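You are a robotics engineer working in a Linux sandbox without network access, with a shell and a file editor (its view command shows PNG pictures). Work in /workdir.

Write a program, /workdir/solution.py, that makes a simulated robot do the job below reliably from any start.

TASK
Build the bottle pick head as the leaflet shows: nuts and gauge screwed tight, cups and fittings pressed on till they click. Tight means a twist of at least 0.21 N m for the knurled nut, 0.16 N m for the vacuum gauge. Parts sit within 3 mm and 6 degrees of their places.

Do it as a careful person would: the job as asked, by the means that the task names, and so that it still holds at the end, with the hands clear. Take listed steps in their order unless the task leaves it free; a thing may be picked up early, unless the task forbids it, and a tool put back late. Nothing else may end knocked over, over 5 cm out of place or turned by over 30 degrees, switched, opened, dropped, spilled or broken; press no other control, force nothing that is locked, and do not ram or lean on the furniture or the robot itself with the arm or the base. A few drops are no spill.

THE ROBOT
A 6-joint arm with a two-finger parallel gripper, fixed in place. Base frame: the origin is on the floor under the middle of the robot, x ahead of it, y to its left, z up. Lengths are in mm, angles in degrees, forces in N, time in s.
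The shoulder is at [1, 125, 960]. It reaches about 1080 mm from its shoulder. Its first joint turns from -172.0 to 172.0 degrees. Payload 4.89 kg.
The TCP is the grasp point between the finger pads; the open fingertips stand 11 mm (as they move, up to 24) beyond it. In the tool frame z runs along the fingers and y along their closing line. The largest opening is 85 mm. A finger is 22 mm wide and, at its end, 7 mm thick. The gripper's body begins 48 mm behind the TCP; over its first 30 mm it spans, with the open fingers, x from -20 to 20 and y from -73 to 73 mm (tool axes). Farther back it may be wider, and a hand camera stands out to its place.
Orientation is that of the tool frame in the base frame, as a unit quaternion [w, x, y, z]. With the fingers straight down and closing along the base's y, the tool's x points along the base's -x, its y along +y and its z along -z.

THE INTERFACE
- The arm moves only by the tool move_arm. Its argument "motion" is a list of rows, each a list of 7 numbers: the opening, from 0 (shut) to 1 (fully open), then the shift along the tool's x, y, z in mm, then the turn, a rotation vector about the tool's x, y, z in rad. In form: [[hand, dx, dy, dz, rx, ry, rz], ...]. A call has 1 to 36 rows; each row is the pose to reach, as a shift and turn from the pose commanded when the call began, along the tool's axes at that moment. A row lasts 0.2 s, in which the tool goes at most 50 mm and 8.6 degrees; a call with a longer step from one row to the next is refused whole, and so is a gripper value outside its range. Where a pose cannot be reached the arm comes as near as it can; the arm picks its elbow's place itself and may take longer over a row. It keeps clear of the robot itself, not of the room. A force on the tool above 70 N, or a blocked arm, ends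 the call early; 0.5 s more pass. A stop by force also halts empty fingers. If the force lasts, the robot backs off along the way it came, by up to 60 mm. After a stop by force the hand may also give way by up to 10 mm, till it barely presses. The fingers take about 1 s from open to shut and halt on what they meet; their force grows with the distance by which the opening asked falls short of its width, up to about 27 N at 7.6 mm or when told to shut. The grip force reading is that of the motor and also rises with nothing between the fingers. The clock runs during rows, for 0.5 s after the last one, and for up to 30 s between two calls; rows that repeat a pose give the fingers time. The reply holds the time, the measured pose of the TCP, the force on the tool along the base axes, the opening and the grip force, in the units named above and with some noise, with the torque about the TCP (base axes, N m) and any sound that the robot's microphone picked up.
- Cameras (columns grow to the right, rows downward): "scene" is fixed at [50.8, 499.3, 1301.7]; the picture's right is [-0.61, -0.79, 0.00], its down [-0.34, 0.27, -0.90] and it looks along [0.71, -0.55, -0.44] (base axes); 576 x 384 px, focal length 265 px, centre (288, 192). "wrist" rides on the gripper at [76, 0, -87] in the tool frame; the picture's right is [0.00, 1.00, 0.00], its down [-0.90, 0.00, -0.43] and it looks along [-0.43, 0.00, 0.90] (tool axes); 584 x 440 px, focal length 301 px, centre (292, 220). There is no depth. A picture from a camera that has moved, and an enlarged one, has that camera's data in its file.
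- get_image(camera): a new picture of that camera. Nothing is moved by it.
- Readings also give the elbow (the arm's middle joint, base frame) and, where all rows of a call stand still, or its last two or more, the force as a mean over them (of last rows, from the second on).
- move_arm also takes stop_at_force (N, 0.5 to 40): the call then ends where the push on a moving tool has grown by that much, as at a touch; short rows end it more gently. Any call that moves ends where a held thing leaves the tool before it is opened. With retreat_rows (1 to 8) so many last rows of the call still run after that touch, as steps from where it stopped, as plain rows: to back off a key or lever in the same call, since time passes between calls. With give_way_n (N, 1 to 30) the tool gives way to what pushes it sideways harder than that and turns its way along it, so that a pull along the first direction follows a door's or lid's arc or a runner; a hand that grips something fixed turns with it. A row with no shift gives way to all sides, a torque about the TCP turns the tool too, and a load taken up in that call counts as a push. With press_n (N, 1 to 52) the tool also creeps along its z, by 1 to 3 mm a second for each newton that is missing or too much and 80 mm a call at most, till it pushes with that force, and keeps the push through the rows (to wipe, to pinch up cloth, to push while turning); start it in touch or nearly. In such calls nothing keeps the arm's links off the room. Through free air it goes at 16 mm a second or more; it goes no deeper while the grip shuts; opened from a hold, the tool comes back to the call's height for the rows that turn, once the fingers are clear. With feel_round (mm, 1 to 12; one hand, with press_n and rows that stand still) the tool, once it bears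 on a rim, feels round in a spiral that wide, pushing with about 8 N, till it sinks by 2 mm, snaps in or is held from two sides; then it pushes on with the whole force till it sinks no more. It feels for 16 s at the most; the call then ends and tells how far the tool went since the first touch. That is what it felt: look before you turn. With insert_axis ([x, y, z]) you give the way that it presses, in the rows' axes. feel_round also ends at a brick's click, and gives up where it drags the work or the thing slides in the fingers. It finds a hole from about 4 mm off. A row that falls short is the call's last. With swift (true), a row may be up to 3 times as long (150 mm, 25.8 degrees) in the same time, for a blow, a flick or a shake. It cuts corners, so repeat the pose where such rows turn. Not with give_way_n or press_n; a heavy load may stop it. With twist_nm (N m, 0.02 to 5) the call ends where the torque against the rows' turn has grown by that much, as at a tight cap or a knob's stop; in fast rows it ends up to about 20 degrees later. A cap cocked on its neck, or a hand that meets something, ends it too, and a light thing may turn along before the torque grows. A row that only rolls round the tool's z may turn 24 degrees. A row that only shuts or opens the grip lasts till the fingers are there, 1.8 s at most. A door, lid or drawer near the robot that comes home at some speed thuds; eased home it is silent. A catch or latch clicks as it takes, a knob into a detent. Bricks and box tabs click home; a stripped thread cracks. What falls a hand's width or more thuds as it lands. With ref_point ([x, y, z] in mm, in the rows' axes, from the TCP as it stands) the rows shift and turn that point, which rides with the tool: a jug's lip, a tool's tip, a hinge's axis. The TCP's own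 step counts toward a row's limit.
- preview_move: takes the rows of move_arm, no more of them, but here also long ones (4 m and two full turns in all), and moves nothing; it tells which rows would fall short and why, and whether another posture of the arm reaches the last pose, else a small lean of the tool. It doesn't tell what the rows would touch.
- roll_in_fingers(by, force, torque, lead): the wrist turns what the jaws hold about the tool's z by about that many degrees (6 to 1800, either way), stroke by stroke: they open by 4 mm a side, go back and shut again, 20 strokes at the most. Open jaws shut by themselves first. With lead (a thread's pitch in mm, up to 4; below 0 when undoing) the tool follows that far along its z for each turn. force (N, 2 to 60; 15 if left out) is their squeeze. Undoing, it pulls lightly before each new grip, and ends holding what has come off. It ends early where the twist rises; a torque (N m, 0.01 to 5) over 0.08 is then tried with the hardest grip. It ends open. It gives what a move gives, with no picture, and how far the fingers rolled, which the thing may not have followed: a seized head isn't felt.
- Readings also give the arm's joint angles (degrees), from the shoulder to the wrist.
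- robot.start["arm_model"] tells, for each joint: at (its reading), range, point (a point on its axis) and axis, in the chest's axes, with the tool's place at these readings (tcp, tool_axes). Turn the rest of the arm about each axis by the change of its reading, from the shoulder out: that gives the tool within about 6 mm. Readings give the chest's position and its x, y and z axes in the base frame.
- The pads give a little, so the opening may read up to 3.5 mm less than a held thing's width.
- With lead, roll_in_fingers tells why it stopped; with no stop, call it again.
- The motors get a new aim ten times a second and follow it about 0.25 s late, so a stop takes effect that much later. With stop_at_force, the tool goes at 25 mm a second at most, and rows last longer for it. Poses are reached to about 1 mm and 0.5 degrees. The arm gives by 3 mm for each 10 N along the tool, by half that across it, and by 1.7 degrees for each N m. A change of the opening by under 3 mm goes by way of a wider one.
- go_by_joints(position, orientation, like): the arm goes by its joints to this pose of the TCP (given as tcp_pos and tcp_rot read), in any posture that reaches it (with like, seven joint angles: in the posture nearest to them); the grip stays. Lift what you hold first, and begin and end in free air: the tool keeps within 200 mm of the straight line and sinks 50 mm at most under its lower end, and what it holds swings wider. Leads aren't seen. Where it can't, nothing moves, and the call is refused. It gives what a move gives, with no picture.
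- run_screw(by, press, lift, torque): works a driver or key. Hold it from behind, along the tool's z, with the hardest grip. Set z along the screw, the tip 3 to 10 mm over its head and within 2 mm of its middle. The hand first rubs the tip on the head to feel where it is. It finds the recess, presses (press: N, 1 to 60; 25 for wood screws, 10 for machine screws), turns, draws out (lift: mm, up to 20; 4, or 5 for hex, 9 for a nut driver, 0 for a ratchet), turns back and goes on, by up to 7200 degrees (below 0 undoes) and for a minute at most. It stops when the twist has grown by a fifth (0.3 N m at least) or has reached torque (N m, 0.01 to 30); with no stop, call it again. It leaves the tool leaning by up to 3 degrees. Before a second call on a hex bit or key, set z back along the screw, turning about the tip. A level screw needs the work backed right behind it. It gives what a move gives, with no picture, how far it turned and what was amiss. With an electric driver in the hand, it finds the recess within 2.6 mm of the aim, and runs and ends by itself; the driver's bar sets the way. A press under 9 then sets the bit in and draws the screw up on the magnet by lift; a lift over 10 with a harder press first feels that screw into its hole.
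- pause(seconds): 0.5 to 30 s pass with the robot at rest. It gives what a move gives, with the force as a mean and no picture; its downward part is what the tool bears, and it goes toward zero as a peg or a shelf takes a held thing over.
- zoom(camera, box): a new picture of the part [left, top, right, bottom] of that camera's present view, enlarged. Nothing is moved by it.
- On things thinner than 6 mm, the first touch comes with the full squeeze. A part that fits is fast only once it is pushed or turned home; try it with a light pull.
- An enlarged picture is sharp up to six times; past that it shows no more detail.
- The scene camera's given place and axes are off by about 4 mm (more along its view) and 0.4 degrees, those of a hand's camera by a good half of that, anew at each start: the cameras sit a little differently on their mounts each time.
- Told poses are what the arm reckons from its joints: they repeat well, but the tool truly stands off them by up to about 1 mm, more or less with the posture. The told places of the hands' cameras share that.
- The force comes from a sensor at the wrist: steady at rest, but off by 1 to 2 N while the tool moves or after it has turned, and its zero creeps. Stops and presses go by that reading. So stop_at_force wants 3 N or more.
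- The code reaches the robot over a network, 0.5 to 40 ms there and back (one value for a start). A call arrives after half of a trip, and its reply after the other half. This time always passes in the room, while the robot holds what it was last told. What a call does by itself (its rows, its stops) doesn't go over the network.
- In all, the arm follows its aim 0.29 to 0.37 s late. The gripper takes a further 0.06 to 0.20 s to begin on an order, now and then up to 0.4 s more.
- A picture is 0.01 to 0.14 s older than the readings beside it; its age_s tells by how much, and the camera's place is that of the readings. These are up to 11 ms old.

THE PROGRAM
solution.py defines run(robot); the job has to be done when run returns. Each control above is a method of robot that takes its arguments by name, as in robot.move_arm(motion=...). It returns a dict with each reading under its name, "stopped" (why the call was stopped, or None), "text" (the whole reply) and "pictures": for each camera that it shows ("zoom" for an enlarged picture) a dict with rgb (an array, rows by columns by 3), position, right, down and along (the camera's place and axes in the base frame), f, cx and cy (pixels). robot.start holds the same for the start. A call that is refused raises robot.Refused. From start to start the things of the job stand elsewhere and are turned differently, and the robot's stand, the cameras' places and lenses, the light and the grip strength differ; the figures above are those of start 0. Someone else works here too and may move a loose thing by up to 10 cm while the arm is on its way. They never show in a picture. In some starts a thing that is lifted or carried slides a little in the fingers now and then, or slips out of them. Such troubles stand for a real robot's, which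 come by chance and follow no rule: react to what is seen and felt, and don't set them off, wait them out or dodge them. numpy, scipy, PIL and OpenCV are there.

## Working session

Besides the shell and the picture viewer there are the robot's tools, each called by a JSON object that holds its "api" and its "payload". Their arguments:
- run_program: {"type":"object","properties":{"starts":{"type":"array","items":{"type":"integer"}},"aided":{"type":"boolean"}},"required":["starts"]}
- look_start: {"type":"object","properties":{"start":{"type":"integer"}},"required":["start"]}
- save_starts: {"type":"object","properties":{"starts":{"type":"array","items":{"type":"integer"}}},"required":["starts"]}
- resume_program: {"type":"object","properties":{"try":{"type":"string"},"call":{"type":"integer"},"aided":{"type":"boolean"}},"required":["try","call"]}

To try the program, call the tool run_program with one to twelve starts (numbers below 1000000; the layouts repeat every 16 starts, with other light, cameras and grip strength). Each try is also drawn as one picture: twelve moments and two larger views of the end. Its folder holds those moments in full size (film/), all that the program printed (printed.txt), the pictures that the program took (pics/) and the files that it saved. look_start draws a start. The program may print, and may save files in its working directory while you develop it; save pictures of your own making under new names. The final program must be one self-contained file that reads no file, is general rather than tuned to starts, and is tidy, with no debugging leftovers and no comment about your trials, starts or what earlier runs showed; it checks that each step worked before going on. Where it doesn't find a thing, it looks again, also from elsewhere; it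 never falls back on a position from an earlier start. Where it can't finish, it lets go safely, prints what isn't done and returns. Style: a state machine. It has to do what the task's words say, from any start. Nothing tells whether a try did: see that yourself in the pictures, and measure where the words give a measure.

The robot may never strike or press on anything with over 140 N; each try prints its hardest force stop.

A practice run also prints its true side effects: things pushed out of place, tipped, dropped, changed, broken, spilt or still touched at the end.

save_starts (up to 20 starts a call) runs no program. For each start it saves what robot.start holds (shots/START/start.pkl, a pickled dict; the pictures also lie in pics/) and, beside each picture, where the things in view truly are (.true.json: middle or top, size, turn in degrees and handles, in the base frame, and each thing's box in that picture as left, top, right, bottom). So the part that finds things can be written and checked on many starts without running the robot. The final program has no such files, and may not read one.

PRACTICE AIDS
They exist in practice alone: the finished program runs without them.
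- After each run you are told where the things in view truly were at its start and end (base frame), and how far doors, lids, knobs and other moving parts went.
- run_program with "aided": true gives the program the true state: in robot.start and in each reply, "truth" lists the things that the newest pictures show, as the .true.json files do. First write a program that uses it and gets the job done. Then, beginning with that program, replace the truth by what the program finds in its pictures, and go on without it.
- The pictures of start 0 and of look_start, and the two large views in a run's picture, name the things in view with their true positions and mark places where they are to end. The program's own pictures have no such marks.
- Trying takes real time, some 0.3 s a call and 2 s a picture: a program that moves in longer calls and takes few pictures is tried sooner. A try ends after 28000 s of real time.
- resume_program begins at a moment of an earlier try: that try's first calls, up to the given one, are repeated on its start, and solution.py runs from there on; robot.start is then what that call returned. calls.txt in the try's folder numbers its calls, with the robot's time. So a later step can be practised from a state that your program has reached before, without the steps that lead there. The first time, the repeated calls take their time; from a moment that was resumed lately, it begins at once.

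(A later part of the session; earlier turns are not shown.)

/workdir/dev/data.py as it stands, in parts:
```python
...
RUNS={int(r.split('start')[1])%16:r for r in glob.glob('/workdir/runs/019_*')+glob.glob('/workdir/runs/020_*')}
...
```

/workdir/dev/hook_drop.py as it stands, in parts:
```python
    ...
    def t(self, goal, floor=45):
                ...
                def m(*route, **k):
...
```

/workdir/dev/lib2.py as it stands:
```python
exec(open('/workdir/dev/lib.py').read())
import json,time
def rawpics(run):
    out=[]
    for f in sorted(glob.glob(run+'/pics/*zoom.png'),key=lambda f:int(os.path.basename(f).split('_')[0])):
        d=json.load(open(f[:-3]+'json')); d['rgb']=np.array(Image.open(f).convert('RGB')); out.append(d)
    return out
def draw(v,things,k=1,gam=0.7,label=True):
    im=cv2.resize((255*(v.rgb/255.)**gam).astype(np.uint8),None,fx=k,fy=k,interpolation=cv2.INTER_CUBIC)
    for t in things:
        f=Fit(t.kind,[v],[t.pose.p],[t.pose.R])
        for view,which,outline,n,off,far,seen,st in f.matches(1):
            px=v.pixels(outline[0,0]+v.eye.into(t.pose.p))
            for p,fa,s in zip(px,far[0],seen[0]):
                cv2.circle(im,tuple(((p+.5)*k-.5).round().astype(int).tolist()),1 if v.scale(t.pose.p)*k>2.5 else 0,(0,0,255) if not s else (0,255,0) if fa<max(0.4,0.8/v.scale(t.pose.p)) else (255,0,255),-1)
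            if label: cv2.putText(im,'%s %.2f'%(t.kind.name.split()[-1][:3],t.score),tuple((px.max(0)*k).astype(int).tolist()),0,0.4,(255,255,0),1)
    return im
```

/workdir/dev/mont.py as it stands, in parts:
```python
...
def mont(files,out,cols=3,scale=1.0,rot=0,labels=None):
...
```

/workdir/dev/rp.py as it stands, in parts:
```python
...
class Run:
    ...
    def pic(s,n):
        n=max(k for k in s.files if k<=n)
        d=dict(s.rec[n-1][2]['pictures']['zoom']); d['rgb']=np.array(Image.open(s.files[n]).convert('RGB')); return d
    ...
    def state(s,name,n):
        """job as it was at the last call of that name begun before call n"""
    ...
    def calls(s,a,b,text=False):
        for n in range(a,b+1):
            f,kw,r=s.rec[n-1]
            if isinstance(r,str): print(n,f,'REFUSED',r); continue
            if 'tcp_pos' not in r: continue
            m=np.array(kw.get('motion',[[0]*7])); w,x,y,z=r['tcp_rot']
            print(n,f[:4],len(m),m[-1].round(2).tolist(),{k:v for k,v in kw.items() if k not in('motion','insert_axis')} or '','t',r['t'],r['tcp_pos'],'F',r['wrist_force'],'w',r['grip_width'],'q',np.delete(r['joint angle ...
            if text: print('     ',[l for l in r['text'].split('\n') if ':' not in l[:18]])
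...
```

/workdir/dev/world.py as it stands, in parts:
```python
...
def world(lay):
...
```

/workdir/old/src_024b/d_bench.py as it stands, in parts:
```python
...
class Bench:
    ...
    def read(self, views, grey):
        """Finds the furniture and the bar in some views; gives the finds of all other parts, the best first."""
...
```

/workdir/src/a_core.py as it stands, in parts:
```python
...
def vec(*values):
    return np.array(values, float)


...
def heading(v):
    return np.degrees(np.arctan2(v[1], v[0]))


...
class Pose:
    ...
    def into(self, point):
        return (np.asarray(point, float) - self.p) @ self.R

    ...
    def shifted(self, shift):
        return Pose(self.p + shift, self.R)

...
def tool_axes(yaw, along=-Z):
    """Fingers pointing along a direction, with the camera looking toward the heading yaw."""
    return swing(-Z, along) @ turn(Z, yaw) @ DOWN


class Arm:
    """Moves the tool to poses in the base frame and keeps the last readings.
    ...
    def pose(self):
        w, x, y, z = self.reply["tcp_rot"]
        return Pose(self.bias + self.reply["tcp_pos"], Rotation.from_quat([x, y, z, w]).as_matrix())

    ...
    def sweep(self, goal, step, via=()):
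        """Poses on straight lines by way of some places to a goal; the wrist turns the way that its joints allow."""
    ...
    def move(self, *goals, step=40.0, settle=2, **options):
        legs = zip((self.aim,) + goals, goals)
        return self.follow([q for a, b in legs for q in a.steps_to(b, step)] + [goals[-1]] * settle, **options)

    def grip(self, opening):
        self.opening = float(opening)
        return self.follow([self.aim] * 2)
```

```bash
cd /workdir && cat > tmp/t50.py <<'E'
exec(open('/workdir/dev/rp.py').read())
R=Run(115); print([n for n in R.files if 305<n<355]); a=[R.pic(n)['rgb'] for n in (316,322,328,330)]
R=Run(126); print([n for n in R.files if 861<n<890]); a+=[R.pic(n)['rgb'] for n in (884,886)]
mont([(255*(x/255.)**.7).astype(np.uint8) for x in a],'/workdir/tmp/m.png',3,.8)
E
python tmp/t50.py; sed -n 1,332p src/b_shapes.py
```

```text
[309, 311, 313, 316, 317, 319, 320, 322, 323, 325, 326, 328, 330, 332, 339, 340, 342, 343, 345, 346, 348, 349, 351, 353]
[865, 867, 869, 872, 873, 875, 876, 878, 879, 881, 882, 884, 886]


# ------------------------------------------------------------------ solids

LEAST_GAP, ROOMY_GAP = 1.4, 5.0


@dataclass
class Solid:
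    """A box, or a cylinder round its third axis."""
    pose: Pose
    half: np.ndarray
    round: bool = False

    def skin(self, spacing):
        """Points all over the surface."""
        ticks = [np.linspace(-1, 1, int(2 * h / spacing) + 2) for h in self.half]
        points = lattice(*ticks).reshape(-1, 3)
        points = points[abs(points).max(1) > 0.999]
        if self.round:
            points[:, :2] = unit(points[:, :2]) * abs(points[:, :2]).max(1, keepdims=True)
        return self.pose.out(points * self.half)

    @cached_property
    def fine_skin(self):
        return self.skin(5)

    def hit(self, origin, rays):
        """After how many of their lengths some rays from an origin enter the solid, if they do."""
        origin, rays = self.pose.into(origin), rays @ self.pose.R + 1e-9
        middle, half = -origin / rays, self.half / abs(rays)
        if self.round:
            pace = norm(rays[..., :2])[..., None]
            middle[..., :2] = -(rays[..., :2] @ origin[:2, None]) / pace ** 2
            inside = self.half[0] ** 2 - norm((origin + middle * rays)[..., :2])[..., None] ** 2
            half[..., :2] = np.sign(inside) * np.sqrt(abs(inside)) / pace
        enter, leave = (middle - half).max(-1), (middle + half).min(-1)
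        return np.where((enter < leave) & (enter > 0), enter, np.inf)


def box(frame, *spans):
    low, high = np.sort(np.array(spans, float)).T
    return Solid(frame.at(*(low + high) / 2), (high - low) / 2)


def post(frame, radius, low, high):
    return Solid(frame.at(0, 0, (low + high) / 2), vec(radius, radius, (high - low) / 2), True)


class Solids:
    """Several solids, packed to give many distances at once."""

    def __init__(self, solids):
        self.solids = list(solids)
        self.axes = np.array([s.pose.R.T for s in self.solids], np.float32)
        self.offsets = np.array([s.pose.p @ s.pose.R for s in self.solids], np.float32)[..., None]
        self.halves = np.array([s.half for s in self.solids], np.float32)[..., None]
        self.round = np.array([s.round for s in self.solids])

    def distances(self, points, which=slice(None)):
        """Signed distances, one row for each solid."""
        local = abs(self.axes[which] @ np.reshape(points, (-1, 3)).T.astype(np.float32) - self.offsets[which])
        round_ = self.round[which]
        local[round_, 0] = np.sqrt(np.square(local[round_, :2]).sum(1))
        local[round_, 1] = 0
        beyond = local - self.halves[which]
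        return np.sqrt(np.square(np.maximum(beyond, 0)).sum(1)) + np.minimum(beyond.max(1), 0)

    def gap(self, points):
        """Signed distance of each point from the nearest solid."""
        flat = np.reshape(points, (-1, 3))
        gaps = [self.distances(flat[first:first + 4000]).min(0) for first in range(0, len(flat) + 1, 4000)]
        return np.concatenate(gaps).reshape(np.shape(points)[:-1])

    def gripper_gap(self, poses, opening):
        """The gripper's least distance from the solids at some poses; exact between LEAST_GAP and ROOMY_GAP."""
        patches, radii = gripper_patches(opening)
        rough = self.distances([pose.out(patches[:, 0]) for pose in poses]).reshape(-1, len(poses), len(radii))
        close = rough - radii < ROOMY_GAP
        if rough.min() < LEAST_GAP or not close.any():
            return rough.min()
        points = [pose.out(patches[which].reshape(-1, 3)) for pose, which in zip(poses, close.any(0))]
        return self.distances(np.vstack(points), close.any((1, 2))).min()

    def near(self, points, reach):
        far = self.distances(points).min(1)
        return Solids(s for s, d in zip(self.solids, far) if d <= max(reach, far.min()))


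@lru_cache(None)
def gripper(opening):
    """The solids of the gripper in the tool frame; the last one is the camera."""
    tool, tip, inner = Pose(np.zeros(3)), fingertip(opening), opening / 2
    solids = []
    for side in (tool, Pose(tool.p, turn(Z, 180))):
        finger = side.at(0, inner, tip)
        solids += [box(finger, (-11, 11), (0, 7.5), (-38, 0)), box(finger, (-7.5, 7.5), (7, 14.5), (-40, -7)),
                   box(finger, (-13.5, 13.5), (2, 22), (-54, -39)), box(finger, (-13.5, 13.5), (16, 32), (-57, -45))]
        hinge = vec(0, 62 + opening / 17, -69 - opening / 4.25)
        for a, b, half_width in ((vec(0, inner + 26, tip - 51), hinge, 7), (vec(0, 30, -88), hinge, 7),
                                 (vec(0, inner + 8, tip - 46), vec(0, 13, -78), 18)):
            link = side @ Pose((a + b) / 2, swing(Z, a - b))
            solids.append(Solid(link, vec(half_width, 6, norm(a - b) / 2 + 5)))
    return solids + [box(tool, (-20, 20), (-20, 20), (-80, -48)), box(tool, (-32, 32), (-42, 42), (-102, -76)),
                     post(tool, 42, -200, -102), box(tool, (-56, -30), (-13, 13), (-120, -84)),
                     box(tool, (40, 98), (-14, 14), (-117, -82))]


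@lru_cache(None)
def gripper_skin(opening, spacing):
    return np.vstack([s.skin(spacing if s.pose.p[2] > -15 else 1.7 * spacing) for s in gripper(opening)])


@lru_cache(None)
def gripper_patches(opening):
    """The gripper's skin cut into small patches, each with its middle point first, and their radii."""
    patches = [gripper_skin(opening, 4)]
    for _ in range(7):
        patches = [half for p in patches for half in np.array_split(p[p[:, np.ptp(p, axis=0).argmax()].argsort()], 2)]
    patches = np.array([np.resize(p[norm(p - p.mean(0)).argsort()], patches[0].shape) for p in patches])
    return patches, norm(patches - patches[:, :1]).max(1)


# ------------------------------------------------------------------ things

OUTLINE_POINTS = 96


def spread(*arrays):
    """OUTLINE_POINTS evenly chosen rows of each array."""
    return [a[np.linspace(0, len(a) - 1, OUTLINE_POINTS).round().astype(int)] for a in arrays]


@dataclass(eq=False)
class Turned:
    """A kind of part that is round about its axis; its pose is that of its middle, upright as when fitted."""
    name: str
    colour: str
    profile: list     # (radius, height) round the half section
    zone: tuple       # heights between which the pads may hold it
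    width: float      # its width there
    rests: tuple      # tilts at which it lies still on a table
    reversible: bool = False
    painted: tuple = (-1, -1)  # the radius and the height beyond which it shows its colour

    @cached_property
    def height(self):
        return max(z for _, z in self.profile)

    @cached_property
    def section(self):
        return np.array(self.profile, float) - [0, self.height / 2]

    @cached_property
    def size(self):
        return norm(self.section).max()

    def solids(self, pose):
        walls = zip(self.section, self.section[1:])
        return [post(pose, max(a[0], b[0]), a[1], b[1]) for a, b in walls if b[1] > a[1]]

    @cached_property
    def skin(self):
        walls = zip(self.section, self.section[1:])
        rings = np.vstack([np.linspace(a, b, int(norm(b - a) / 7) + 2) for a, b in walls if b[1] > a[1]])
        return np.vstack([r * circle(16) + z * Z for r, z in np.unique(rings, axis=0)])

    def first_hits(self, points, sight, steps):
        """Whether each ray, followed through the steps along sight, meets the part, and where it first does."""
        plan = np.zeros((2000, 500), np.uint8)
        cv2.fillPoly(plan, [np.round(self.section * 20 + [0, 1000]).astype(np.int32)], 1)
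        trail = points[:, None] + steps[:, None] * sight
        rows, columns = np.clip(trail[..., 2] * 20 + 1000, 0, 1999), np.clip(norm(trail[..., :2]) * 20, 0, 499)
        inside = cv2.erode(plan, np.ones((5, 5)))[rows.astype(int), columns.astype(int)] > 0
        return inside.any(1), trail[np.arange(len(points)), inside.argmax(1)]

    @lru_cache(None)
    def aspect(self, slope):
        """Edges as seen from an angle to the axis: points, directions, and points inside and outside."""
        sight, points, tangents = direction(0, np.clip(slope, 1, 179)), [], []
        normals = unit(np.roll(self.section, -1, 0) - self.section)[:, ::-1] * [1, -1]
        for a, b, before, normal in zip(self.section, np.roll(self.section, -1, 0), np.roll(normals, 1, 0), normals):
            spokes = circle(int(7 * a[0]) + 1)
            if before @ normal > 0.3:  # a blunt corner shows only where it is the outline
                facing = np.array([n[0] * spokes @ sight + n[1] * sight[2] for n in (before, normal)])
                spokes = spokes[facing.min(0) < 0.05]
            if a[0] > 0:
                points.append(a[0] * spokes + a[1] * Z)
                tangents.append(np.cross(Z, spokes))
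            if normal[0] * sight[0] > abs(normal[1] * sight[2]):
                yaw = np.degrees(np.arccos(-normal[1] * sight[2] / (normal[0] * sight[0])))
                for spoke in direction([yaw, -yaw]):
                    points.append(np.linspace(a, b, int(1.6 * norm(b - a)) + 2)[1:-1] @ [spoke, Z])
                    tangents.append(np.tile(unit(b - a) @ [spoke, Z], (len(points[-1]), 1)))
        points, tangents = np.vstack(points), np.vstack(tangents)
        shown = ~self.first_hits(points, sight, np.arange(0.5, 60, 0.5))[0]
        points, tangents = points[shown], tangents[shown]
        beside = np.vstack(points + vec(1.3, -1.3)[:, None, None] * unit(np.cross(tangents, sight)))
        met, hits = self.first_hits(beside, sight, np.arange(60, -60, -0.5))
        painted = met & (norm(hits[:, :2]) > self.painted[0]) & (hits[:, 2] + self.height / 2 > self.painted[1])
        return np.array(spread(points, tangents, beside[painted if painted.any() else met], beside[~met]), np.float32)

    def outline(self, places, axes, stride):
        """For poses in a camera's frame, the aspects in that camera's axes."""
        axis, sight = axes[:, :, 2], unit(-places)
        side = unit(np.cross(axis, sight + 1e-5))
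        slopes, index = np.unique(np.round(angle(axis, sight) / 6).astype(int) * 6, return_inverse=True)
        aspects = np.array([self.aspect(slope)[:, ::stride] for slope in slopes.tolist()])
        return aspects[index] @ np.stack([np.cross(side, axis), side, axis], 1).astype(np.float32)[:, None]


@dataclass(eq=False)
class Plate:
    """A kind of flat thing; its pose is that of its middle, with the second axis along its length."""
    name: str
    colour: str
    half: np.ndarray
    holes: list = ()   # (u, v, radius)
    pins: list = ()    # (u, v, radius, height)
    rests: tuple = (0,)
    reversible: bool = True

    @cached_property
    def height(self):
        return 2 * self.half[2]

    @cached_property
    def width(self):
        return 2 * self.half[0]

    @cached_property
    def size(self):
        return norm(self.half)

    def solids(self, pose):
        return [Solid(pose, self.half)] + [post(pose.at(u, v, self.half[2]), r, 0, h) for u, v, r, h in self.pins]

    @cached_property
    def skin(self):
        return Solid(Pose(np.zeros(3)), self.half).skin(10)

    @cached_property
    def aspect(self):
        corners = self.half * [[1, 1, 1], [-1, 1, 1], [-1, -1, 1], [1, -1, 1]]
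        sides = list(zip(corners, np.roll(corners, -1, 0)))
        points = [np.linspace(a, b, int(2 * norm(b - a) ** 0.5))[1:-1] for a, b in sides]
        tangents = [np.tile(unit(line[1] - line[0]), (len(line), 1)) for line in points]
        rim, inward = np.vstack(points), np.cross(Z, np.vstack(tangents))
        points += [vec(u, v, self.half[2]) + r * circle(12) for u, v, r in self.holes]
        tangents += [np.cross(Z, circle(12))] * len(self.holes)
        return np.array(spread(np.vstack(points), np.vstack(tangents), rim + 4 * inward, rim - 14 * inward), np.float32)

    def outline(self, places, axes, stride):
        """For poses in a camera's frame, the edges of the face that is turned to the camera, in its axes."""
        axes = np.where(dot(axes[:, :, 2], places)[:, None, None] < 0, axes, axes @ DOWN)
        return self.aspect[:, ::stride] @ axes.transpose(0, 2, 1).astype(np.float32)[:, None]


@dataclass(eq=False)
class Thing:
    kind: object
    pose: Pose
    score: float = 0.0

    @cached_property
    def solids(self):
        return self.kind.solids(self.pose)

    @property
    def skin(self):
        return self.pose.out(self.kind.skin)

    @property
    def tilt(self):
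        tilt = angle(self.pose.axis, Z)
        return min(tilt, 180 - tilt) if self.kind.reversible else tilt


# The manifold's frame has its origin at the gauge port; u points to the row of seats and v to the blue port.
STEM_PLACES, STUD_PLACES, ROW, TABLE = (78, 26, -26, -78), (140, -140), 50, -52
PORT_SPACING, RING_RADIUS, RING_HEIGHT = 170, 13.9, 0.4

SLEEVE = Turned("spacer sleeve", "dark", [(4.5, 0), (10, 0), (10, 28), (4.5, 28)],
                zone=(0, 28), width=20, rests=(0, 90), reversible=True)
SPRING = Turned("coil spring", "gold", [(6.1, 0), (7.4, 0), (7.4, 23), (6.1, 23)],
                zone=(0, 23), width=15.8, rests=(0, 90), reversible=True)
STEM = Turned("cup stem", "steel",
              [(0, 0), (2.3, 0), (4.8, 2.5), (4.8, 44), (8.9, 44), (8.9, 50), (6, 50), (6, 82), (4.5, 84), (3.8, 84),
               (3.8, 90.5), (2.5, 92), (0, 92)],
              zone=(50, 82), width=12, rests=(90,))
NUT = Turned("knurled nut", "dark", [(4.2, 0), (8, 0), (8, 4), (13.8, 4), (13.8, 14), (4.2, 14)],
             zone=(4, 14), width=27.5, rests=(0, 90, 180))
CUP = Turned("suction cup", "red",
             [(4, 0), (7.4, 0), (7.4, 10), (16, 13.6), (16, 15), (11, 18.2), (16, 21.1), (16, 22.6), (11, 25),
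              (17, 29.5), (2.9, 25.4)],
             zone=(13.6, 29.5), width=33, rests=(0, 58, 88, 180))
RED_FITTING, BLUE_FITTING = (
    Turned(colour + " air fitting", colour,
           [(0, 0), (3.3, 0), (4.75, 1.5), (4.75, 11), (9, 11), (9, 16.5), (8.4, 16.5), (8.4, 36), (2.9, 36),
            (2.9, 20), (0, 20)],
           zone=(16.5, 36), width=17, rests=(0, 90, 180), painted=(-1, 17)) for colour in ("red", "blue"))
GAUGE = Turned("vacuum gauge", "dark",
               [(0, 0), (3.3, 0), (4.75, 1.5), (4.75, 8), (8, 8), (8, 21), (17, 21), (20, 23), (20, 38), (18, 38),
                (0, 38)],
               zone=(23, 38), width=40, rests=(0, 54, 90, 180), painted=(17.8, -1))
PARTS = (SLEEVE, SPRING, STEM, NUT, CUP, RED_FITTING, BLUE_FITTING, GAUGE)

BAR = Plate("keeper bar", "blue", vec(14, 160, 4),
            [(0, v, 6.5) for v in STEM_PLACES] + [(0, v, 4.5) for v in STUD_PLACES])
STEM_BOARD = Plate("stem board", "white", vec(85, 105, 9), [(60, v, 5.2) for v in STEM_PLACES],
                   [(u, v, 4.2, 9) for u in (-60, 0) for v in STEM_PLACES])
CUP_BOARD = Plate("cup board", "white", vec(88, 100, 9), [(u, 70, 5.2) for u in (-60, 0, 60)],
                  [(u, v, 3.5, 9) for u in (-35, 35) for v in (0, -66)])


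def manifold_solids(frame):
    return ([box(frame, (-22, 75), (-165, 165), (-30, 0)), box(frame, (-33, 90), (-90, 90), (TABLE, TABLE + 8)),
             post(frame.at(28, 0, 0), 45, TABLE, -30)]
            + [post(frame.at(u, v, 0), 8, TABLE, TABLE + 15) for u in (-17, 75) for v in (-75, 75)]
            + [post(frame.at(ROW, v, 0), 4, 0, 48) for v in STUD_PLACES])


def rest_solids(bar):
    """The wooden rest, from the pose of the bar that lies on it."""
    return [box(bar.at(0, v, 0), (-24, 24), (-5, 5), (-16, -4)) for v in (-110, 110)] + [
        box(bar, (-5, 5), (-105, 105), (-16, -12))]


def leaflet_solids(foot):
    """The leaning leaflet and its prop, from the middle of its lower edge."""
    return [box(foot @ Pose(np.zeros(3), turn(Y, 34)), (-3, 25), (-218, 218), (0, 330)),
            box(foot, (20, 200), (-218, 218), (0, 30))]
```

View /workdir/tmp/m.png

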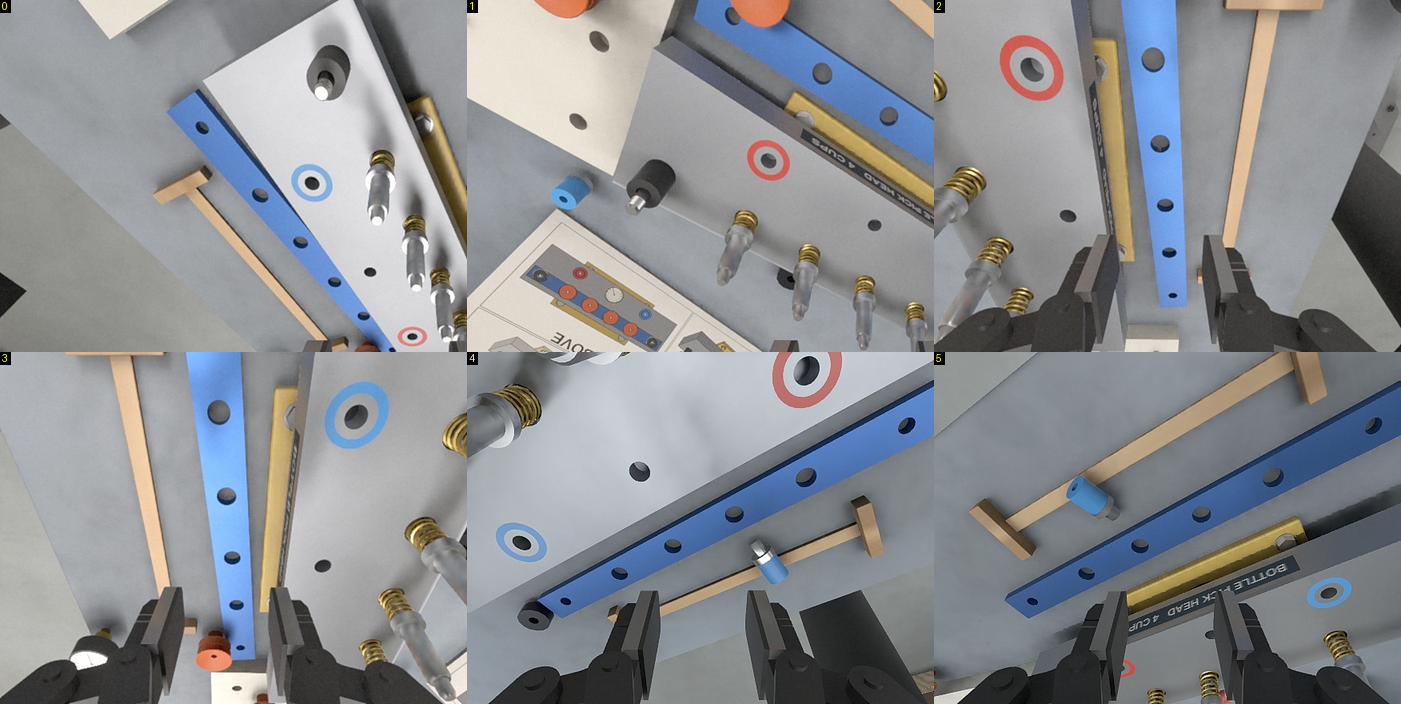

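```bash
cd /workdir && cat dev/data.py | head -50; cat dev/lib2.py; cat tmp/t22.py; cat dev/world.py | head -60; cat tmp/t42.py
```

```text
exec(open('/workdir/dev/lib2.py').read()); exec(open('/workdir/tmp/ring.py').read())
RUNS={int(r.split('start')[1])%16:r for r in glob.glob('/workdir/runs/019_*')+glob.glob('/workdir/runs/020_*')}
def load(lay):
    run=RUNS[lay]
    L=pickle.load(open(run+'/log.pkl','rb')); P=rawpics(run); x0=L['cal']; obs=[]
    if os.path.exists(run+'/x.npy'): x=np.load(run+'/x.npy')
    else:
        for d,(tag,w) in zip(P,L['pics']):
            if tag not in('survey','find','cal'): continue
            v=View(d,x0[:6],None,85,[])
            for j in (0,1):
                C=x0[6+3*j:9+3*j]
                if v.inside(v.project(C),25):
                    c,r,e=fit_circle(v,redness(v)*(2*j-1),C,13.9,6)
                    if abs(r-13.9)<0.5 and e<0.25: obs.append((j,v,v.project(c),v.scale(C)))
        def res(x):
            o=[]
            for j,v,uv,s in obs:
                v.remount(x[:6]); o.append((v.project(x[6+3*j:9+3*j])-uv)/s*(1 if s>3 else 0.4))
            return np.r_[np.ravel(o),x[:3]*0.03,x[3:6]*0.4,(x[8]-x[11])*0.3]
        x=least_squares(res,x0).x; np.save(run+'/x.npy',x); print(lay,len(obs),'x0',x0[[0,1,2,3,4,5,8,11]],'x',x[[0,1,2,3,4,5,8,11]],res(x)[:-7].std().round(3))
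    b,r=x[6:9],x[9:12]; M=Pose((b+r)/2,turn(Z,heading(b-r)-90))
    grey=np.median(np.array([d['rgb'][::8,::8] for d,(tag,w) in zip(P,L['pics']) if tag=='survey']).reshape(-1,3),0)
    V=[View(d,x[:6],grey,w,[Bench(M).table]+manifold_solids(M)[:2]) for d,(tag,w) in zip(P,L['pics'])]
    for v,(tag,w) in zip(V,L['pics']): v.tag=tag
    T=[]
    for t in sum(L['truth'][::-1],[]):
        if not any(t['name']==u['name'] and norm(vec(*t['centre'])-u['centre'])<6 for u in T): T.append(t)
    return T,V,M
def ortho(views,M,us,vs,h,fn):
    pts=M.out(lattice(us,vs,[h])[:,:,0]); acc=0; n=1e-6
    for v in views:
        px,idx,seen=v.locate(v.eye.into(pts)); im=np.atleast_3d(sample(fn(v),px)).astype(float)
        acc=acc+im*seen[...,None]; n=n+seen[...,None]
    return acc/n,n[...,0]
def furnish(lay):
    T,V,M=load(lay); S=[v for v in V if v.tag=='survey']; f=RUNS[lay]+'/furn.pkl'
    if not os.path.exists(f):
        P=[find_plate(k,S,M,TABLE+top)[0].pose for k,top in ((BAR,20),(STEM_BOARD,18),(CUP_BOARD,18))]
        P.append(find_leaflet(S,M)[0])
        pickle.dump([(p.p,p.R) for p in P],open(f,'wb')); return furnish(lay)
    P=[Pose(*q) for q in pickle.load(open(f,'rb'))]
    solids=[Bench(M).table]+manifold_solids(M)+BAR.solids(P[0])+rest_solids(P[0])+STEM_BOARD.solids(P[1])+CUP_BOARD.solids(P[2])+leaflet_solids(P[3])
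    for v in V: v.screens=v.screens[3:]+[s for s in solids if not s.round]
    return T,V,S,M,P,Solids(solids)
def all_spots(M,solids):
    spots=M.out(lattice(np.arange(-215,300,4),np.arange(-620,620,4),TABLE+vec(0,8,19,52)).reshape(-1,3))
    spots=spots[solids.gap(spots)<2.5]
    return spots[solids.gap(spots+7*Z)>4]
exec(open('/workdir/dev/lib.py').read())
import json,time
def rawpics(run):
    out=[]
    for f in sorted(glob.glob(run+'/pics/*zoom.png'),key=lambda f:int(os.path.basename(f).split('_')[0])):
        d=json.load(open(f[:-3]+'json')); d['rgb']=np.array(Image.open(f).convert('RGB')); out.append(d)
    return out
def draw(v,things,k=1,gam=0.7,label=True):
    im=cv2.resize((255*(v.rgb/255.)**gam).astype(np.uint8),None,fx=k,fy=k,interpolation=cv2.INTER_CUBIC)
    for t in things:
        f=Fit(t.kind,[v],[t.pose.p],[t.pose.R])
        for view,which,outline,n,off,far,seen,st in f.matches(1):
            px=v.pixels(outline[0,0]+v.eye.into(t.pose.p))
            for p,fa,s in zip(px,far[0],seen[0]):
                cv2.circle(im,tuple(((p+.5)*k-.5).round().astype(int).tolist()),1 if v.scale(t.pose.p)*k>2.5 else 0,(0,0,255) if not s else (0,255,0) if fa<max(0.4,0.8/v.scale(t.pose.p)) else (255,0,255),-1)
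            if label: cv2.putText(im,'%s %.2f'%(t.kind.name.split()[-1][:3],t.score),tuple((px.max(0)*k).astype(int).tolist()),0,0.4,(255,255,0),1)
    return im
exec(open('/workdir/dev/world.py').read())
def case(seed):
    rng=np.random.default_rng(seed); lay=sorted(RUNS)[seed%14]; arm,B,P=world(lay)
    i=rng.integers(len(B.seats)); seat=B.seats[i]; k=seat.kind
    for s in B.seats[:i+1]:
        t=next(t for t in B.loose if t.kind is s.kind); B.loose.remove(t)
        if s is not seat: s.filled=True; s.tight=bool(s.thread)
    board=Pose(*pickle.load(open(RUNS[lay]+'/furn.pkl','rb'))[1]); B.stem_holes=[Seat(STEM, board.at(u, v, 40.5), 14, 5) for u, v, _ in STEM_BOARD.holes]
    S=Solids(B.solids()); flat=Solids(s for s in B.solids() if not s.round)
    while True:
        p=t.pose.p+rng.uniform()*(seat.pose.p-t.pose.p)+rng.normal(0,25,3)
        R=turn(Z,rng.normal(0,8))@t.pose.R if k is BAR else turn(Z,rng.uniform(0,360))@turn(Y,rng.choice([84,96]) if k is STEM else rng.choice([r for r in k.rests if r]))
        zs=np.arange(900,730,-.5); g=flat.gap(level(p)+zs[:,None]*Z); p[2]=zs[np.argmax(g<0.01)]+0.3-(k.skin@R[2]).min()
        q=Thing(k,Pose(p,R))
        if S.gap(q.skin).min()>-0.3 and B.frame.into(p)[0]>-200: break
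    if rng.uniform()<0.5 and k is not BAR and p[2]<765:
        d=unit(np.cross(R[:,2],Z)+1e-6*X)*rng.choice([-1,1])
        for _ in range(70):
            n=Thing(k,q.pose.shifted(d))
            if S.gap(n.skin).min()<-0.3 or B.frame.into(n.pose.p)[0]<-195: break
            q=n
    B.loose.append(q); return arm,B,P,seat,q
if __name__=='__main__':
  for seed in map(int,sys.argv[1:]):
    arm,B,P,seat,t=case(seed); out='%d %s %s tilt %.0f ax %.0f:'%(seed,t.kind.name,B.frame.into(t.pose.p).round(),t.tilt,heading(t.pose.axis@B.frame.R)); t0=time.time()
    for _ in range(5):
        pl=P.errand(t,seat)
        if not pl:
            pl=P.errand(t,seat,[o for o in B.loose if o is not t and o.kind is not BAR]); out+=' (clear)'
        if not pl:
            t1=time.time(); sh=P.shove(t)
            if sh:
                out+=' SHOVE%s/%.0f/%.0f(%.0fs)'%((sh.shift@B.frame.R).round()[:2],angle(sh.pose.axis,-Z),sh.cost,time.time()-t1); B.loose.remove(t); t=Thing(t.kind,t.pose.shifted(sh.shift)); B.loose.append(t); continue
        if not pl: out+=' FAIL'; break
        out+=' %s/%.0f/%.0f'%('SEAT' if pl[1] is seat else '%.0f'%pl[1].part.tilt,angle(pl[0].pose.axis,-Z),pl[0].cost)
        if pl[1] is seat: break
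        B.loose.remove(t); st=P.setting(pl[0].hold,pl[1]); t=Thing(t.kind,st.pose@st.hold.pose); B.loose.append(t)
    else: out+=' LOOP'
    print(out,'%.0fs'%(time.time()-t0),flush=True)
exec(open('/workdir/dev/data.py').read())
def world(lay):
    run=RUNS[lay]; x=np.load(run+'/x.npy'); b,r=x[6:9],x[9:12]; M=Pose((b+r)/2-.4*Z,turn(Z,heading(b-r)-90))
    P=[Pose(*q) for q in pickle.load(open(run+'/furn.pkl','rb'))]
    class R: start=pickle.load(open('/workdir/shots/%d/start.pkl'%lay,'rb'))
    arm=Arm(R); B=Bench(M)
    B.furniture.update(rest=rest_solids(P[0]),sb=STEM_BOARD.solids(P[1]),cb=CUP_BOARD.solids(P[2]),lf=leaflet_solids(P[3]))
    F=[Thing(PARTS[k],Pose(p,R),s) for k,p,R,s in pickle.load(open(run+'/found.pkl','rb'))]
    B.loose=[Thing(BAR,P[0])]+sum([[t for t in F if t.kind is k][:B.wanted(k)] for k in PARTS],[])
    return arm,B,Planner(arm,B)
exec(open('/workdir/dev/rp.py').read())
for a in sys.argv[1:]:
    s,n=map(int,a.split(':')); R=Run(s); job,views=search_views(R,n); B=job.bench; t0=time.time()
    for f in find_bar(views,B.frame):
        print(a,B.frame.into(f.pose.p).round(1),'tilt %.1f s%.2f %.0fs'%(f.tilt,f.score,time.time()-t0),[(B.frame.into(t['centre']).round(),t['tilt']) for t in true_things(R,n-8,n+8,'keeper bar')][:1])
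        B.loose.append(f); p=job.planner.errand(f,job.seat); print('   ',p and (p[0].cost,p[0].hold.pose.p,p[1] is job.seat))
        if not p: q=job.planner.shove(f); print('   shove',q and (q.cost,q.shift@B.frame.R,B.frame.into(q.pose.p),q.pose.axis@B.frame.R))
```

```bash
cd /workdir && cat > tmp/t51.py <<'E'
exec(open('/workdir/dev/world.py').read())
for lay in sorted(RUNS):
    arm,B,P=world(lay); b=B.loose[0]; print(lay,B.frame.into(b.pose.p).round(),'yaw %.0f'%(heading(b.pose.R[:,0]@B.frame.R)), 'sb',B.frame.into(B.furniture['sb'][0].pose.p).round(),'cb',B.frame.into(B.furniture['cb'][0].pose.p).round())
exec(open('/workdir/dev/rp.py').read())
R=Run(115); job,a,k=R.state('Job.plan',332); print(job.bench.frame.p.tolist(),heading(job.bench.frame.R[:,0]),job.arm.bias.tolist(), job.thing.pose.p.tolist(), heading(job.thing.pose.R[:,0]), job.arm.pose.p, job.arm.base)
print([ (t['name'],t['centre'],t.get('size')) for t in R.rec[330][2].get('truth',[])])
R.calls(584,592)
E
python tmp/t51.py; sed -n 330,336p runs/027_start115/calls.txt | cut -c1-150
```

```text
0 [-137.   39.  -36.] yaw -5 sb [ 16. 334. -43.] cb [  10. -310.  -43.]
1 [-82. -51. -36.] yaw -1 sb [ 31. 279. -43.] cb [  90. -259.  -43.]
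2 [-101.   -2.  -36.] yaw 1 sb [ 29. 287. -43.] cb [  57. -263.  -43.]
3 [-115.   -0.  -36.] yaw -0 sb [ 10. 310. -43.] cb [   6. -272.  -43.]
4 [-115.    0.  -36.] yaw 0 sb [ -0. 301. -43.] cb [  10. -310.  -43.]
5 [-115.   -0.  -36.] yaw -0 sb [ 39. 252. -43.] cb [  10. -310.  -43.]
6 [-115.    0.  -36.] yaw 0 sb [ 10. 310. -43.] cb [  10. -310.  -43.]
7 [-115.   -0.  -36.] yaw -0 sb [  1. 320. -43.] cb [   8. -349.  -43.]
8 [-109.  -30.  -36.] yaw -2 sb [ 20. 317. -43.] cb [  10. -310.  -44.]
10 [-110.  -14.  -36.] yaw 2 sb [ 10. 310. -43.] cb [  10. -310.  -43.]
11 [ -90. -111.  -36.] yaw 2 sb [ 20. 331. -43.] cb [  70. -323.  -43.]
12 [-92.  59. -36.] yaw 5 sb [  6. 350. -43.] cb [  46. -274.  -43.]
13 [-124.   23.  -35.] yaw -1 sb [ 49. 310. -43.] cb [  10. -310.  -43.]
15 [-115.   -0.  -35.] yaw -0 sb [-12. 318. -43.] cb [  10. -310.  -43.]
[519.1648364772143, -300.43328621608396, 791.7318578495366] -0.00189243620967261 [-0.5109953125533877, -0.7004280423969732, 0.2539242795326004] [461.57501134412286, -301.6747202158673, 743.9414344622362] 3.9052829639610076 [ 406.79 -269.9   856.45] [ 60.1   0.1 960. ]
[('coil spring', [571.0, -274.0, 800.0], [16.0, 16.0, 25.0]), ('cup stem', [570.0, -378.0, 816.0], [18.0, 18.0, 92.0]), ('coil spring', [570.0, -221.0, 800.0], [16.0, 16.0, 25.0]), ('cup stem', [570.0, -326.0, 816.0], [18.0, 18.0, 92.0]), ('coil spring', [570.0, -326.0, 800.0], [16.0, 16.0, 25.0]), ('cup stem', [570.0, -274.0, 816.0], [18.0, 18.0, 92.0]), ('coil spring', [570.0, -379.0, 800.0], [16.0, 16.0, 25.0]), ('cup stem', [570.0, -222.0, 816.0], [18.0, 18.0, 92.0]), ('spacer sleeve', [570.0, -159.0, 806.0], [20.0, 20.0, 28.0]), ('spacer sleeve', [570.0, -440.0, 806.0], [20.0, 20.0, 28.0]), ('keeper bar', [462.0, -301.0, 744.0], [320.0, 28.0, 8.0]), ('suction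 cup', [446.0, -431.0, 755.0], [33.0, 33.0, 30.0]), ('suction cup', [343.0, -499.0, 755.0], [33.0, 33.0, 30.0]), ('suction cup', [620.0, -749.0, 755.0], [33.0, 33.0, 30.0]), ('suction cup', [498.0, -517.0, 773.0], [33.0, 33.0, 30.0]), ('knurled nut', [461.0, 100.0, 765.0], [28.0, 28.0, 14.0])]
586 move 11 [0.0, -0.0, 0.0, -45.0, 0.0, 0.0, 0.0] {'stop_at_force': 15} t 1278.7 [613.1, -437.7, 975.0] F [0.5, -0.7, 0.4] w 0.0 q [-49, 70, 2, 32, 90, -162] 
587 move 29 [0.0, -194.86, 114.58, 88.33, 0.95, -0.08, 2.51]  t 1279.7 [613.1, -437.7, 975.1] F [0.5, -0.8, 0.3] w 0.0 q [-49, 70, 2, 32, 90, -162] 
588 move 25 [0.0, -231.99, 87.5, 169.07, 1.32, -0.17, 1.55]  t 1285.5 [409.2, -220.3, 1005.3] F [4.8, -5.7, -3.0] w 0.0 q [-73, -25, 140, 126, 57, -69] 
590 move 10 [0.0, -0.14, -159.52, -0.66, 0.0, 0.0, 0.0]  t 1288.3 [409.4, -379.5, 1006.2] F [4.7, -5.8, -3.4] w 0.0 q [-79, -4, 123, 127, 56, -77] 
330 724.8 s zoom
331 728.6 s move_arm
332 728.6 s zoom
333 732.1 s move_arm
334 734.6 s move_arm
335 737.9 s move_arm
336 740.5 s move_armTraceback (most recent call last):
  File "/workdir/tmp/t51.py", line 7, in <module>
    R.calls(584,592)
    ~~~~~~~^^^^^^^^^
  File "<string>", line 51, in calls
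IndexError: list index out of range
```

```bash
cd /workdir && cat > tmp/t52.py <<'E'
exec(open('/workdir/dev/rp.py').read())
R=Run(115); R.calls(583,585)
for n in (586,587): print(R.rec[n-1][2]['text'][:900]); print(np.array(R.rec[n-1][1]['motion'])[:4].round(2))
E
python tmp/t52.py
```

```text
583 move 17 [0.0, -84.45, -197.96, 80.29, -0.83, -0.15, -1.17]  t 1272.0 [595.3, -417.2, 942.3] F [-2.8, 10.0, 5.7] w 0.0 q [-49, 56, 34, 50, 90, -162] 
t: 1278.7
tcp_pos: [613.1, -437.7, 975.0]
tcp_rot: [-0.088, 0.782, -0.52, -0.332]
wrist_force: [0.5, -0.7, 0.4]
mean force: [0.13, -0.38, 0.47]
wrist_torque: [0.06, 0.02, 0.01]
grip_width: 0.0
grasp_force: 15.9
joint angles: [-49.2, 70.0, 0.0, 2.2, 32.1, 90.5, -161.8]
elbow: [327.0, -298.0, 1105.0]
joints allow a turn about the tool's z of: [0.0, 0.0]
chest position: [0.1, 0.1, 960.0]
chest axes: [[1.0, 0.0, 0.0], [0.0, 1.0, 0.0], [0.0, 0.0, 1.0]]
[[  0.   0.  -0.  -5.   0.   0.   0.]
 [  0.  -0.  -0. -10.   0.   0.   0.]
 [  0.   0.  -0. -15.   0.   0.   0.]
 [  0.  -0.  -0. -20.   0.   0.   0.]]
t: 1279.7
tcp_pos: [613.1, -437.7, 975.1]
tcp_rot: [-0.088, 0.782, -0.52, -0.332]
wrist_force: [0.5, -0.8, 0.3]
wrist_torque: [0.07, 0.02, 0.0]
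grip_width: 0.0
grasp_force: 16.3
joint angles: [-49.2, 70.0, 0.0, 2.2, 32.1, 90.5, -161.8]
elbow: [327.0, -298.0, 1105.0]
out of reach, approached as far as the arm can: row 1 (row 1: joint 3 at its end (1 is at the shoulder); short by 4.0 mm and 0.0 degrees)
joints allow a turn about the tool's z of: [330.0, -10.0]
chest position: [0.1, 0.1, 960.0]
chest axes: [[1.0, 0.0, 0.0], [0.0, 1.0, 0.0], [0.0, 0.0, 1.0]]
[[  0.    -2.02   0.68  -2.51   0.     0.     0.  ]
 [  0.    -2.02   0.68  -2.51   0.     0.     0.  ]
 [  0.   -10.49   5.66   1.33   0.01   0.03   0.12]
 [  0.   -18.96  10.65   5.17   0.02   0.05   0.23]]
```

```bash
cd /workdir && (cat src/a_core.py; cat <<'E'
def run(robot):
    arm=Arm(robot)
    def bar():
        r=robot.get_image(camera='wrist'); t=[t for t in r['truth'] if 'keeper' in t['name']]; print([(q['centre'],q.get('turn'),q.get('tilt')) for q in t]); return t
    arm.grip(0)
    arm.move(arm.aim.shifted(80*Z))
    g=Pose(vec(458,-301,800),tool_axes(0))
    arm.move(*arm.sweep(g.shifted(130*Z),38),g)
    t=bar()
    r=arm.move(g.shifted(-40*Z),step=3,stop_at_force=4); print(r['tcp_pos'],r['wrist_force'],r['stopped'])
    for d in ((-12,0,0),(-12,0,0),(0,15,0),(-12,0,0),(-12,0,0)):
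        r=arm.move(arm.aim.shifted(vec(*d)),step=3,press_n=8); print(d,r['tcp_pos'],r['wrist_force'],r['stopped']); bar()
    arm.move(arm.aim.shifted(60*Z)); bar()
E
) > solution.py; ls runs/027_start115
```

```text
calls.txt
film
film.png
log.txt
pics
printed.txt
rec.pkl
solution.py
```

{"api": "resume_program", "payload": {"try": "027_start115", "call": 332, "aided": true}}

```text
start 115: the program ran to its end; ended at 751 s after 17 calls; force stops 0; side effects: none; picture: runs/028_start115/film.png
truly, at the start (base frame, mm): coil spring middle [479.0, -143.0, 752.0], turned 71.0 degrees; cup stem middle [590.0, 88.0, 790.0], turned 0.0 degrees; coil spring middle [361.0, -211.0, 752.0], turned -78.0 degrees; cup stem middle [590.0, 36.0, 790.0], turned 0.0 degrees; coil spring middle [539.0, -114.0, 752.0], turned -120.0 degrees; cup stem middle [590.0, -16.0, 790.0], turned 0.0 degrees; coil spring middle [636.0, 89.0, 752.0], turned 13.0 degrees; cup stem middle [590.0, -68.0, 790.0], turned 0.0 degrees; spacer sleeve middle [612.0, 150.0, 754.0], turned -142.0 degrees; spacer sleeve middle [391.0, -92.0, 754.0], turned -89.0 degrees; keeper bar middle [405.0, -300.0, 756.0], turned -90.0 degrees; suction cup middle [447.0, -431.0, 755.0], turned -157.0 degrees; suction cup middle [343.0, -499.0, 755.0], turned 117.0 degrees; suction cup middle [620.0, -749.0, 755.0], turned 120.0 degrees; suction cup middle [498.0, -517.0, 773.0], turned -102.0 degrees; knurled nut middle [460.0, 101.0, 765.0], turned -161.0 degrees
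truly, at the end (base frame, mm): 
[([462.0, -301.0, 744.0], None, 180)]
[458.2, -301.8, 771.8] [0.0, 0.1, 1.1] stopped in row 12: the force on the tool changed by as much as was asked; the commanded pose now lies on the row's line, as far along as the tool got
(-12, 0, 0) [447.7, -301.4, 771.8] [3.6, 0.1, 8.0] None
[([452.0, -301.0, 744.0], None, 180)]
(-12, 0, 0) [435.8, -301.4, 772.0] [3.4, 0.8, 7.4] None
[([440.0, -301.0, 744.0], None, 180)]
(0, 15, 0) [434.0, -287.2, 771.8] [0.6, -3.2, 7.8] None
[([438.0, -287.0, 744.0], None, 180)]
(-12, 0, 0) [423.6, -286.7, 771.9] [3.4, -0.7, 7.3] None
[([428.0, -286.0, 744.0], None, 180)]
(-12, 0, 0) [411.2, -286.6, 771.7] [3.9, -0.2, 7.3] None
[([415.0, -286.0, 744.0], None, 180)]
[]
```

```bash
cd /workdir && cat > tmp/t53.py <<'E'
exec(open('/workdir/dev/lib2.py').read())
fs=sorted(glob.glob('runs/028_start115/pics/*wrist.png')); print(fs)
mont([np.array(Image.open(f).convert('RGB')) for f in [fs[-7],fs[-5],fs[-3],fs[-1]]],'/workdir/tmp/m.png',2,.9)
E
python tmp/t53.py
```

```text
['runs/028_start115/pics/379_wrist.png', 'runs/028_start115/pics/382_wrist.png', 'runs/028_start115/pics/384_wrist.png', 'runs/028_start115/pics/386_wrist.png', 'runs/028_start115/pics/388_wrist.png', 'runs/028_start115/pics/390_wrist.png', 'runs/028_start115/pics/392_wrist.png']
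```

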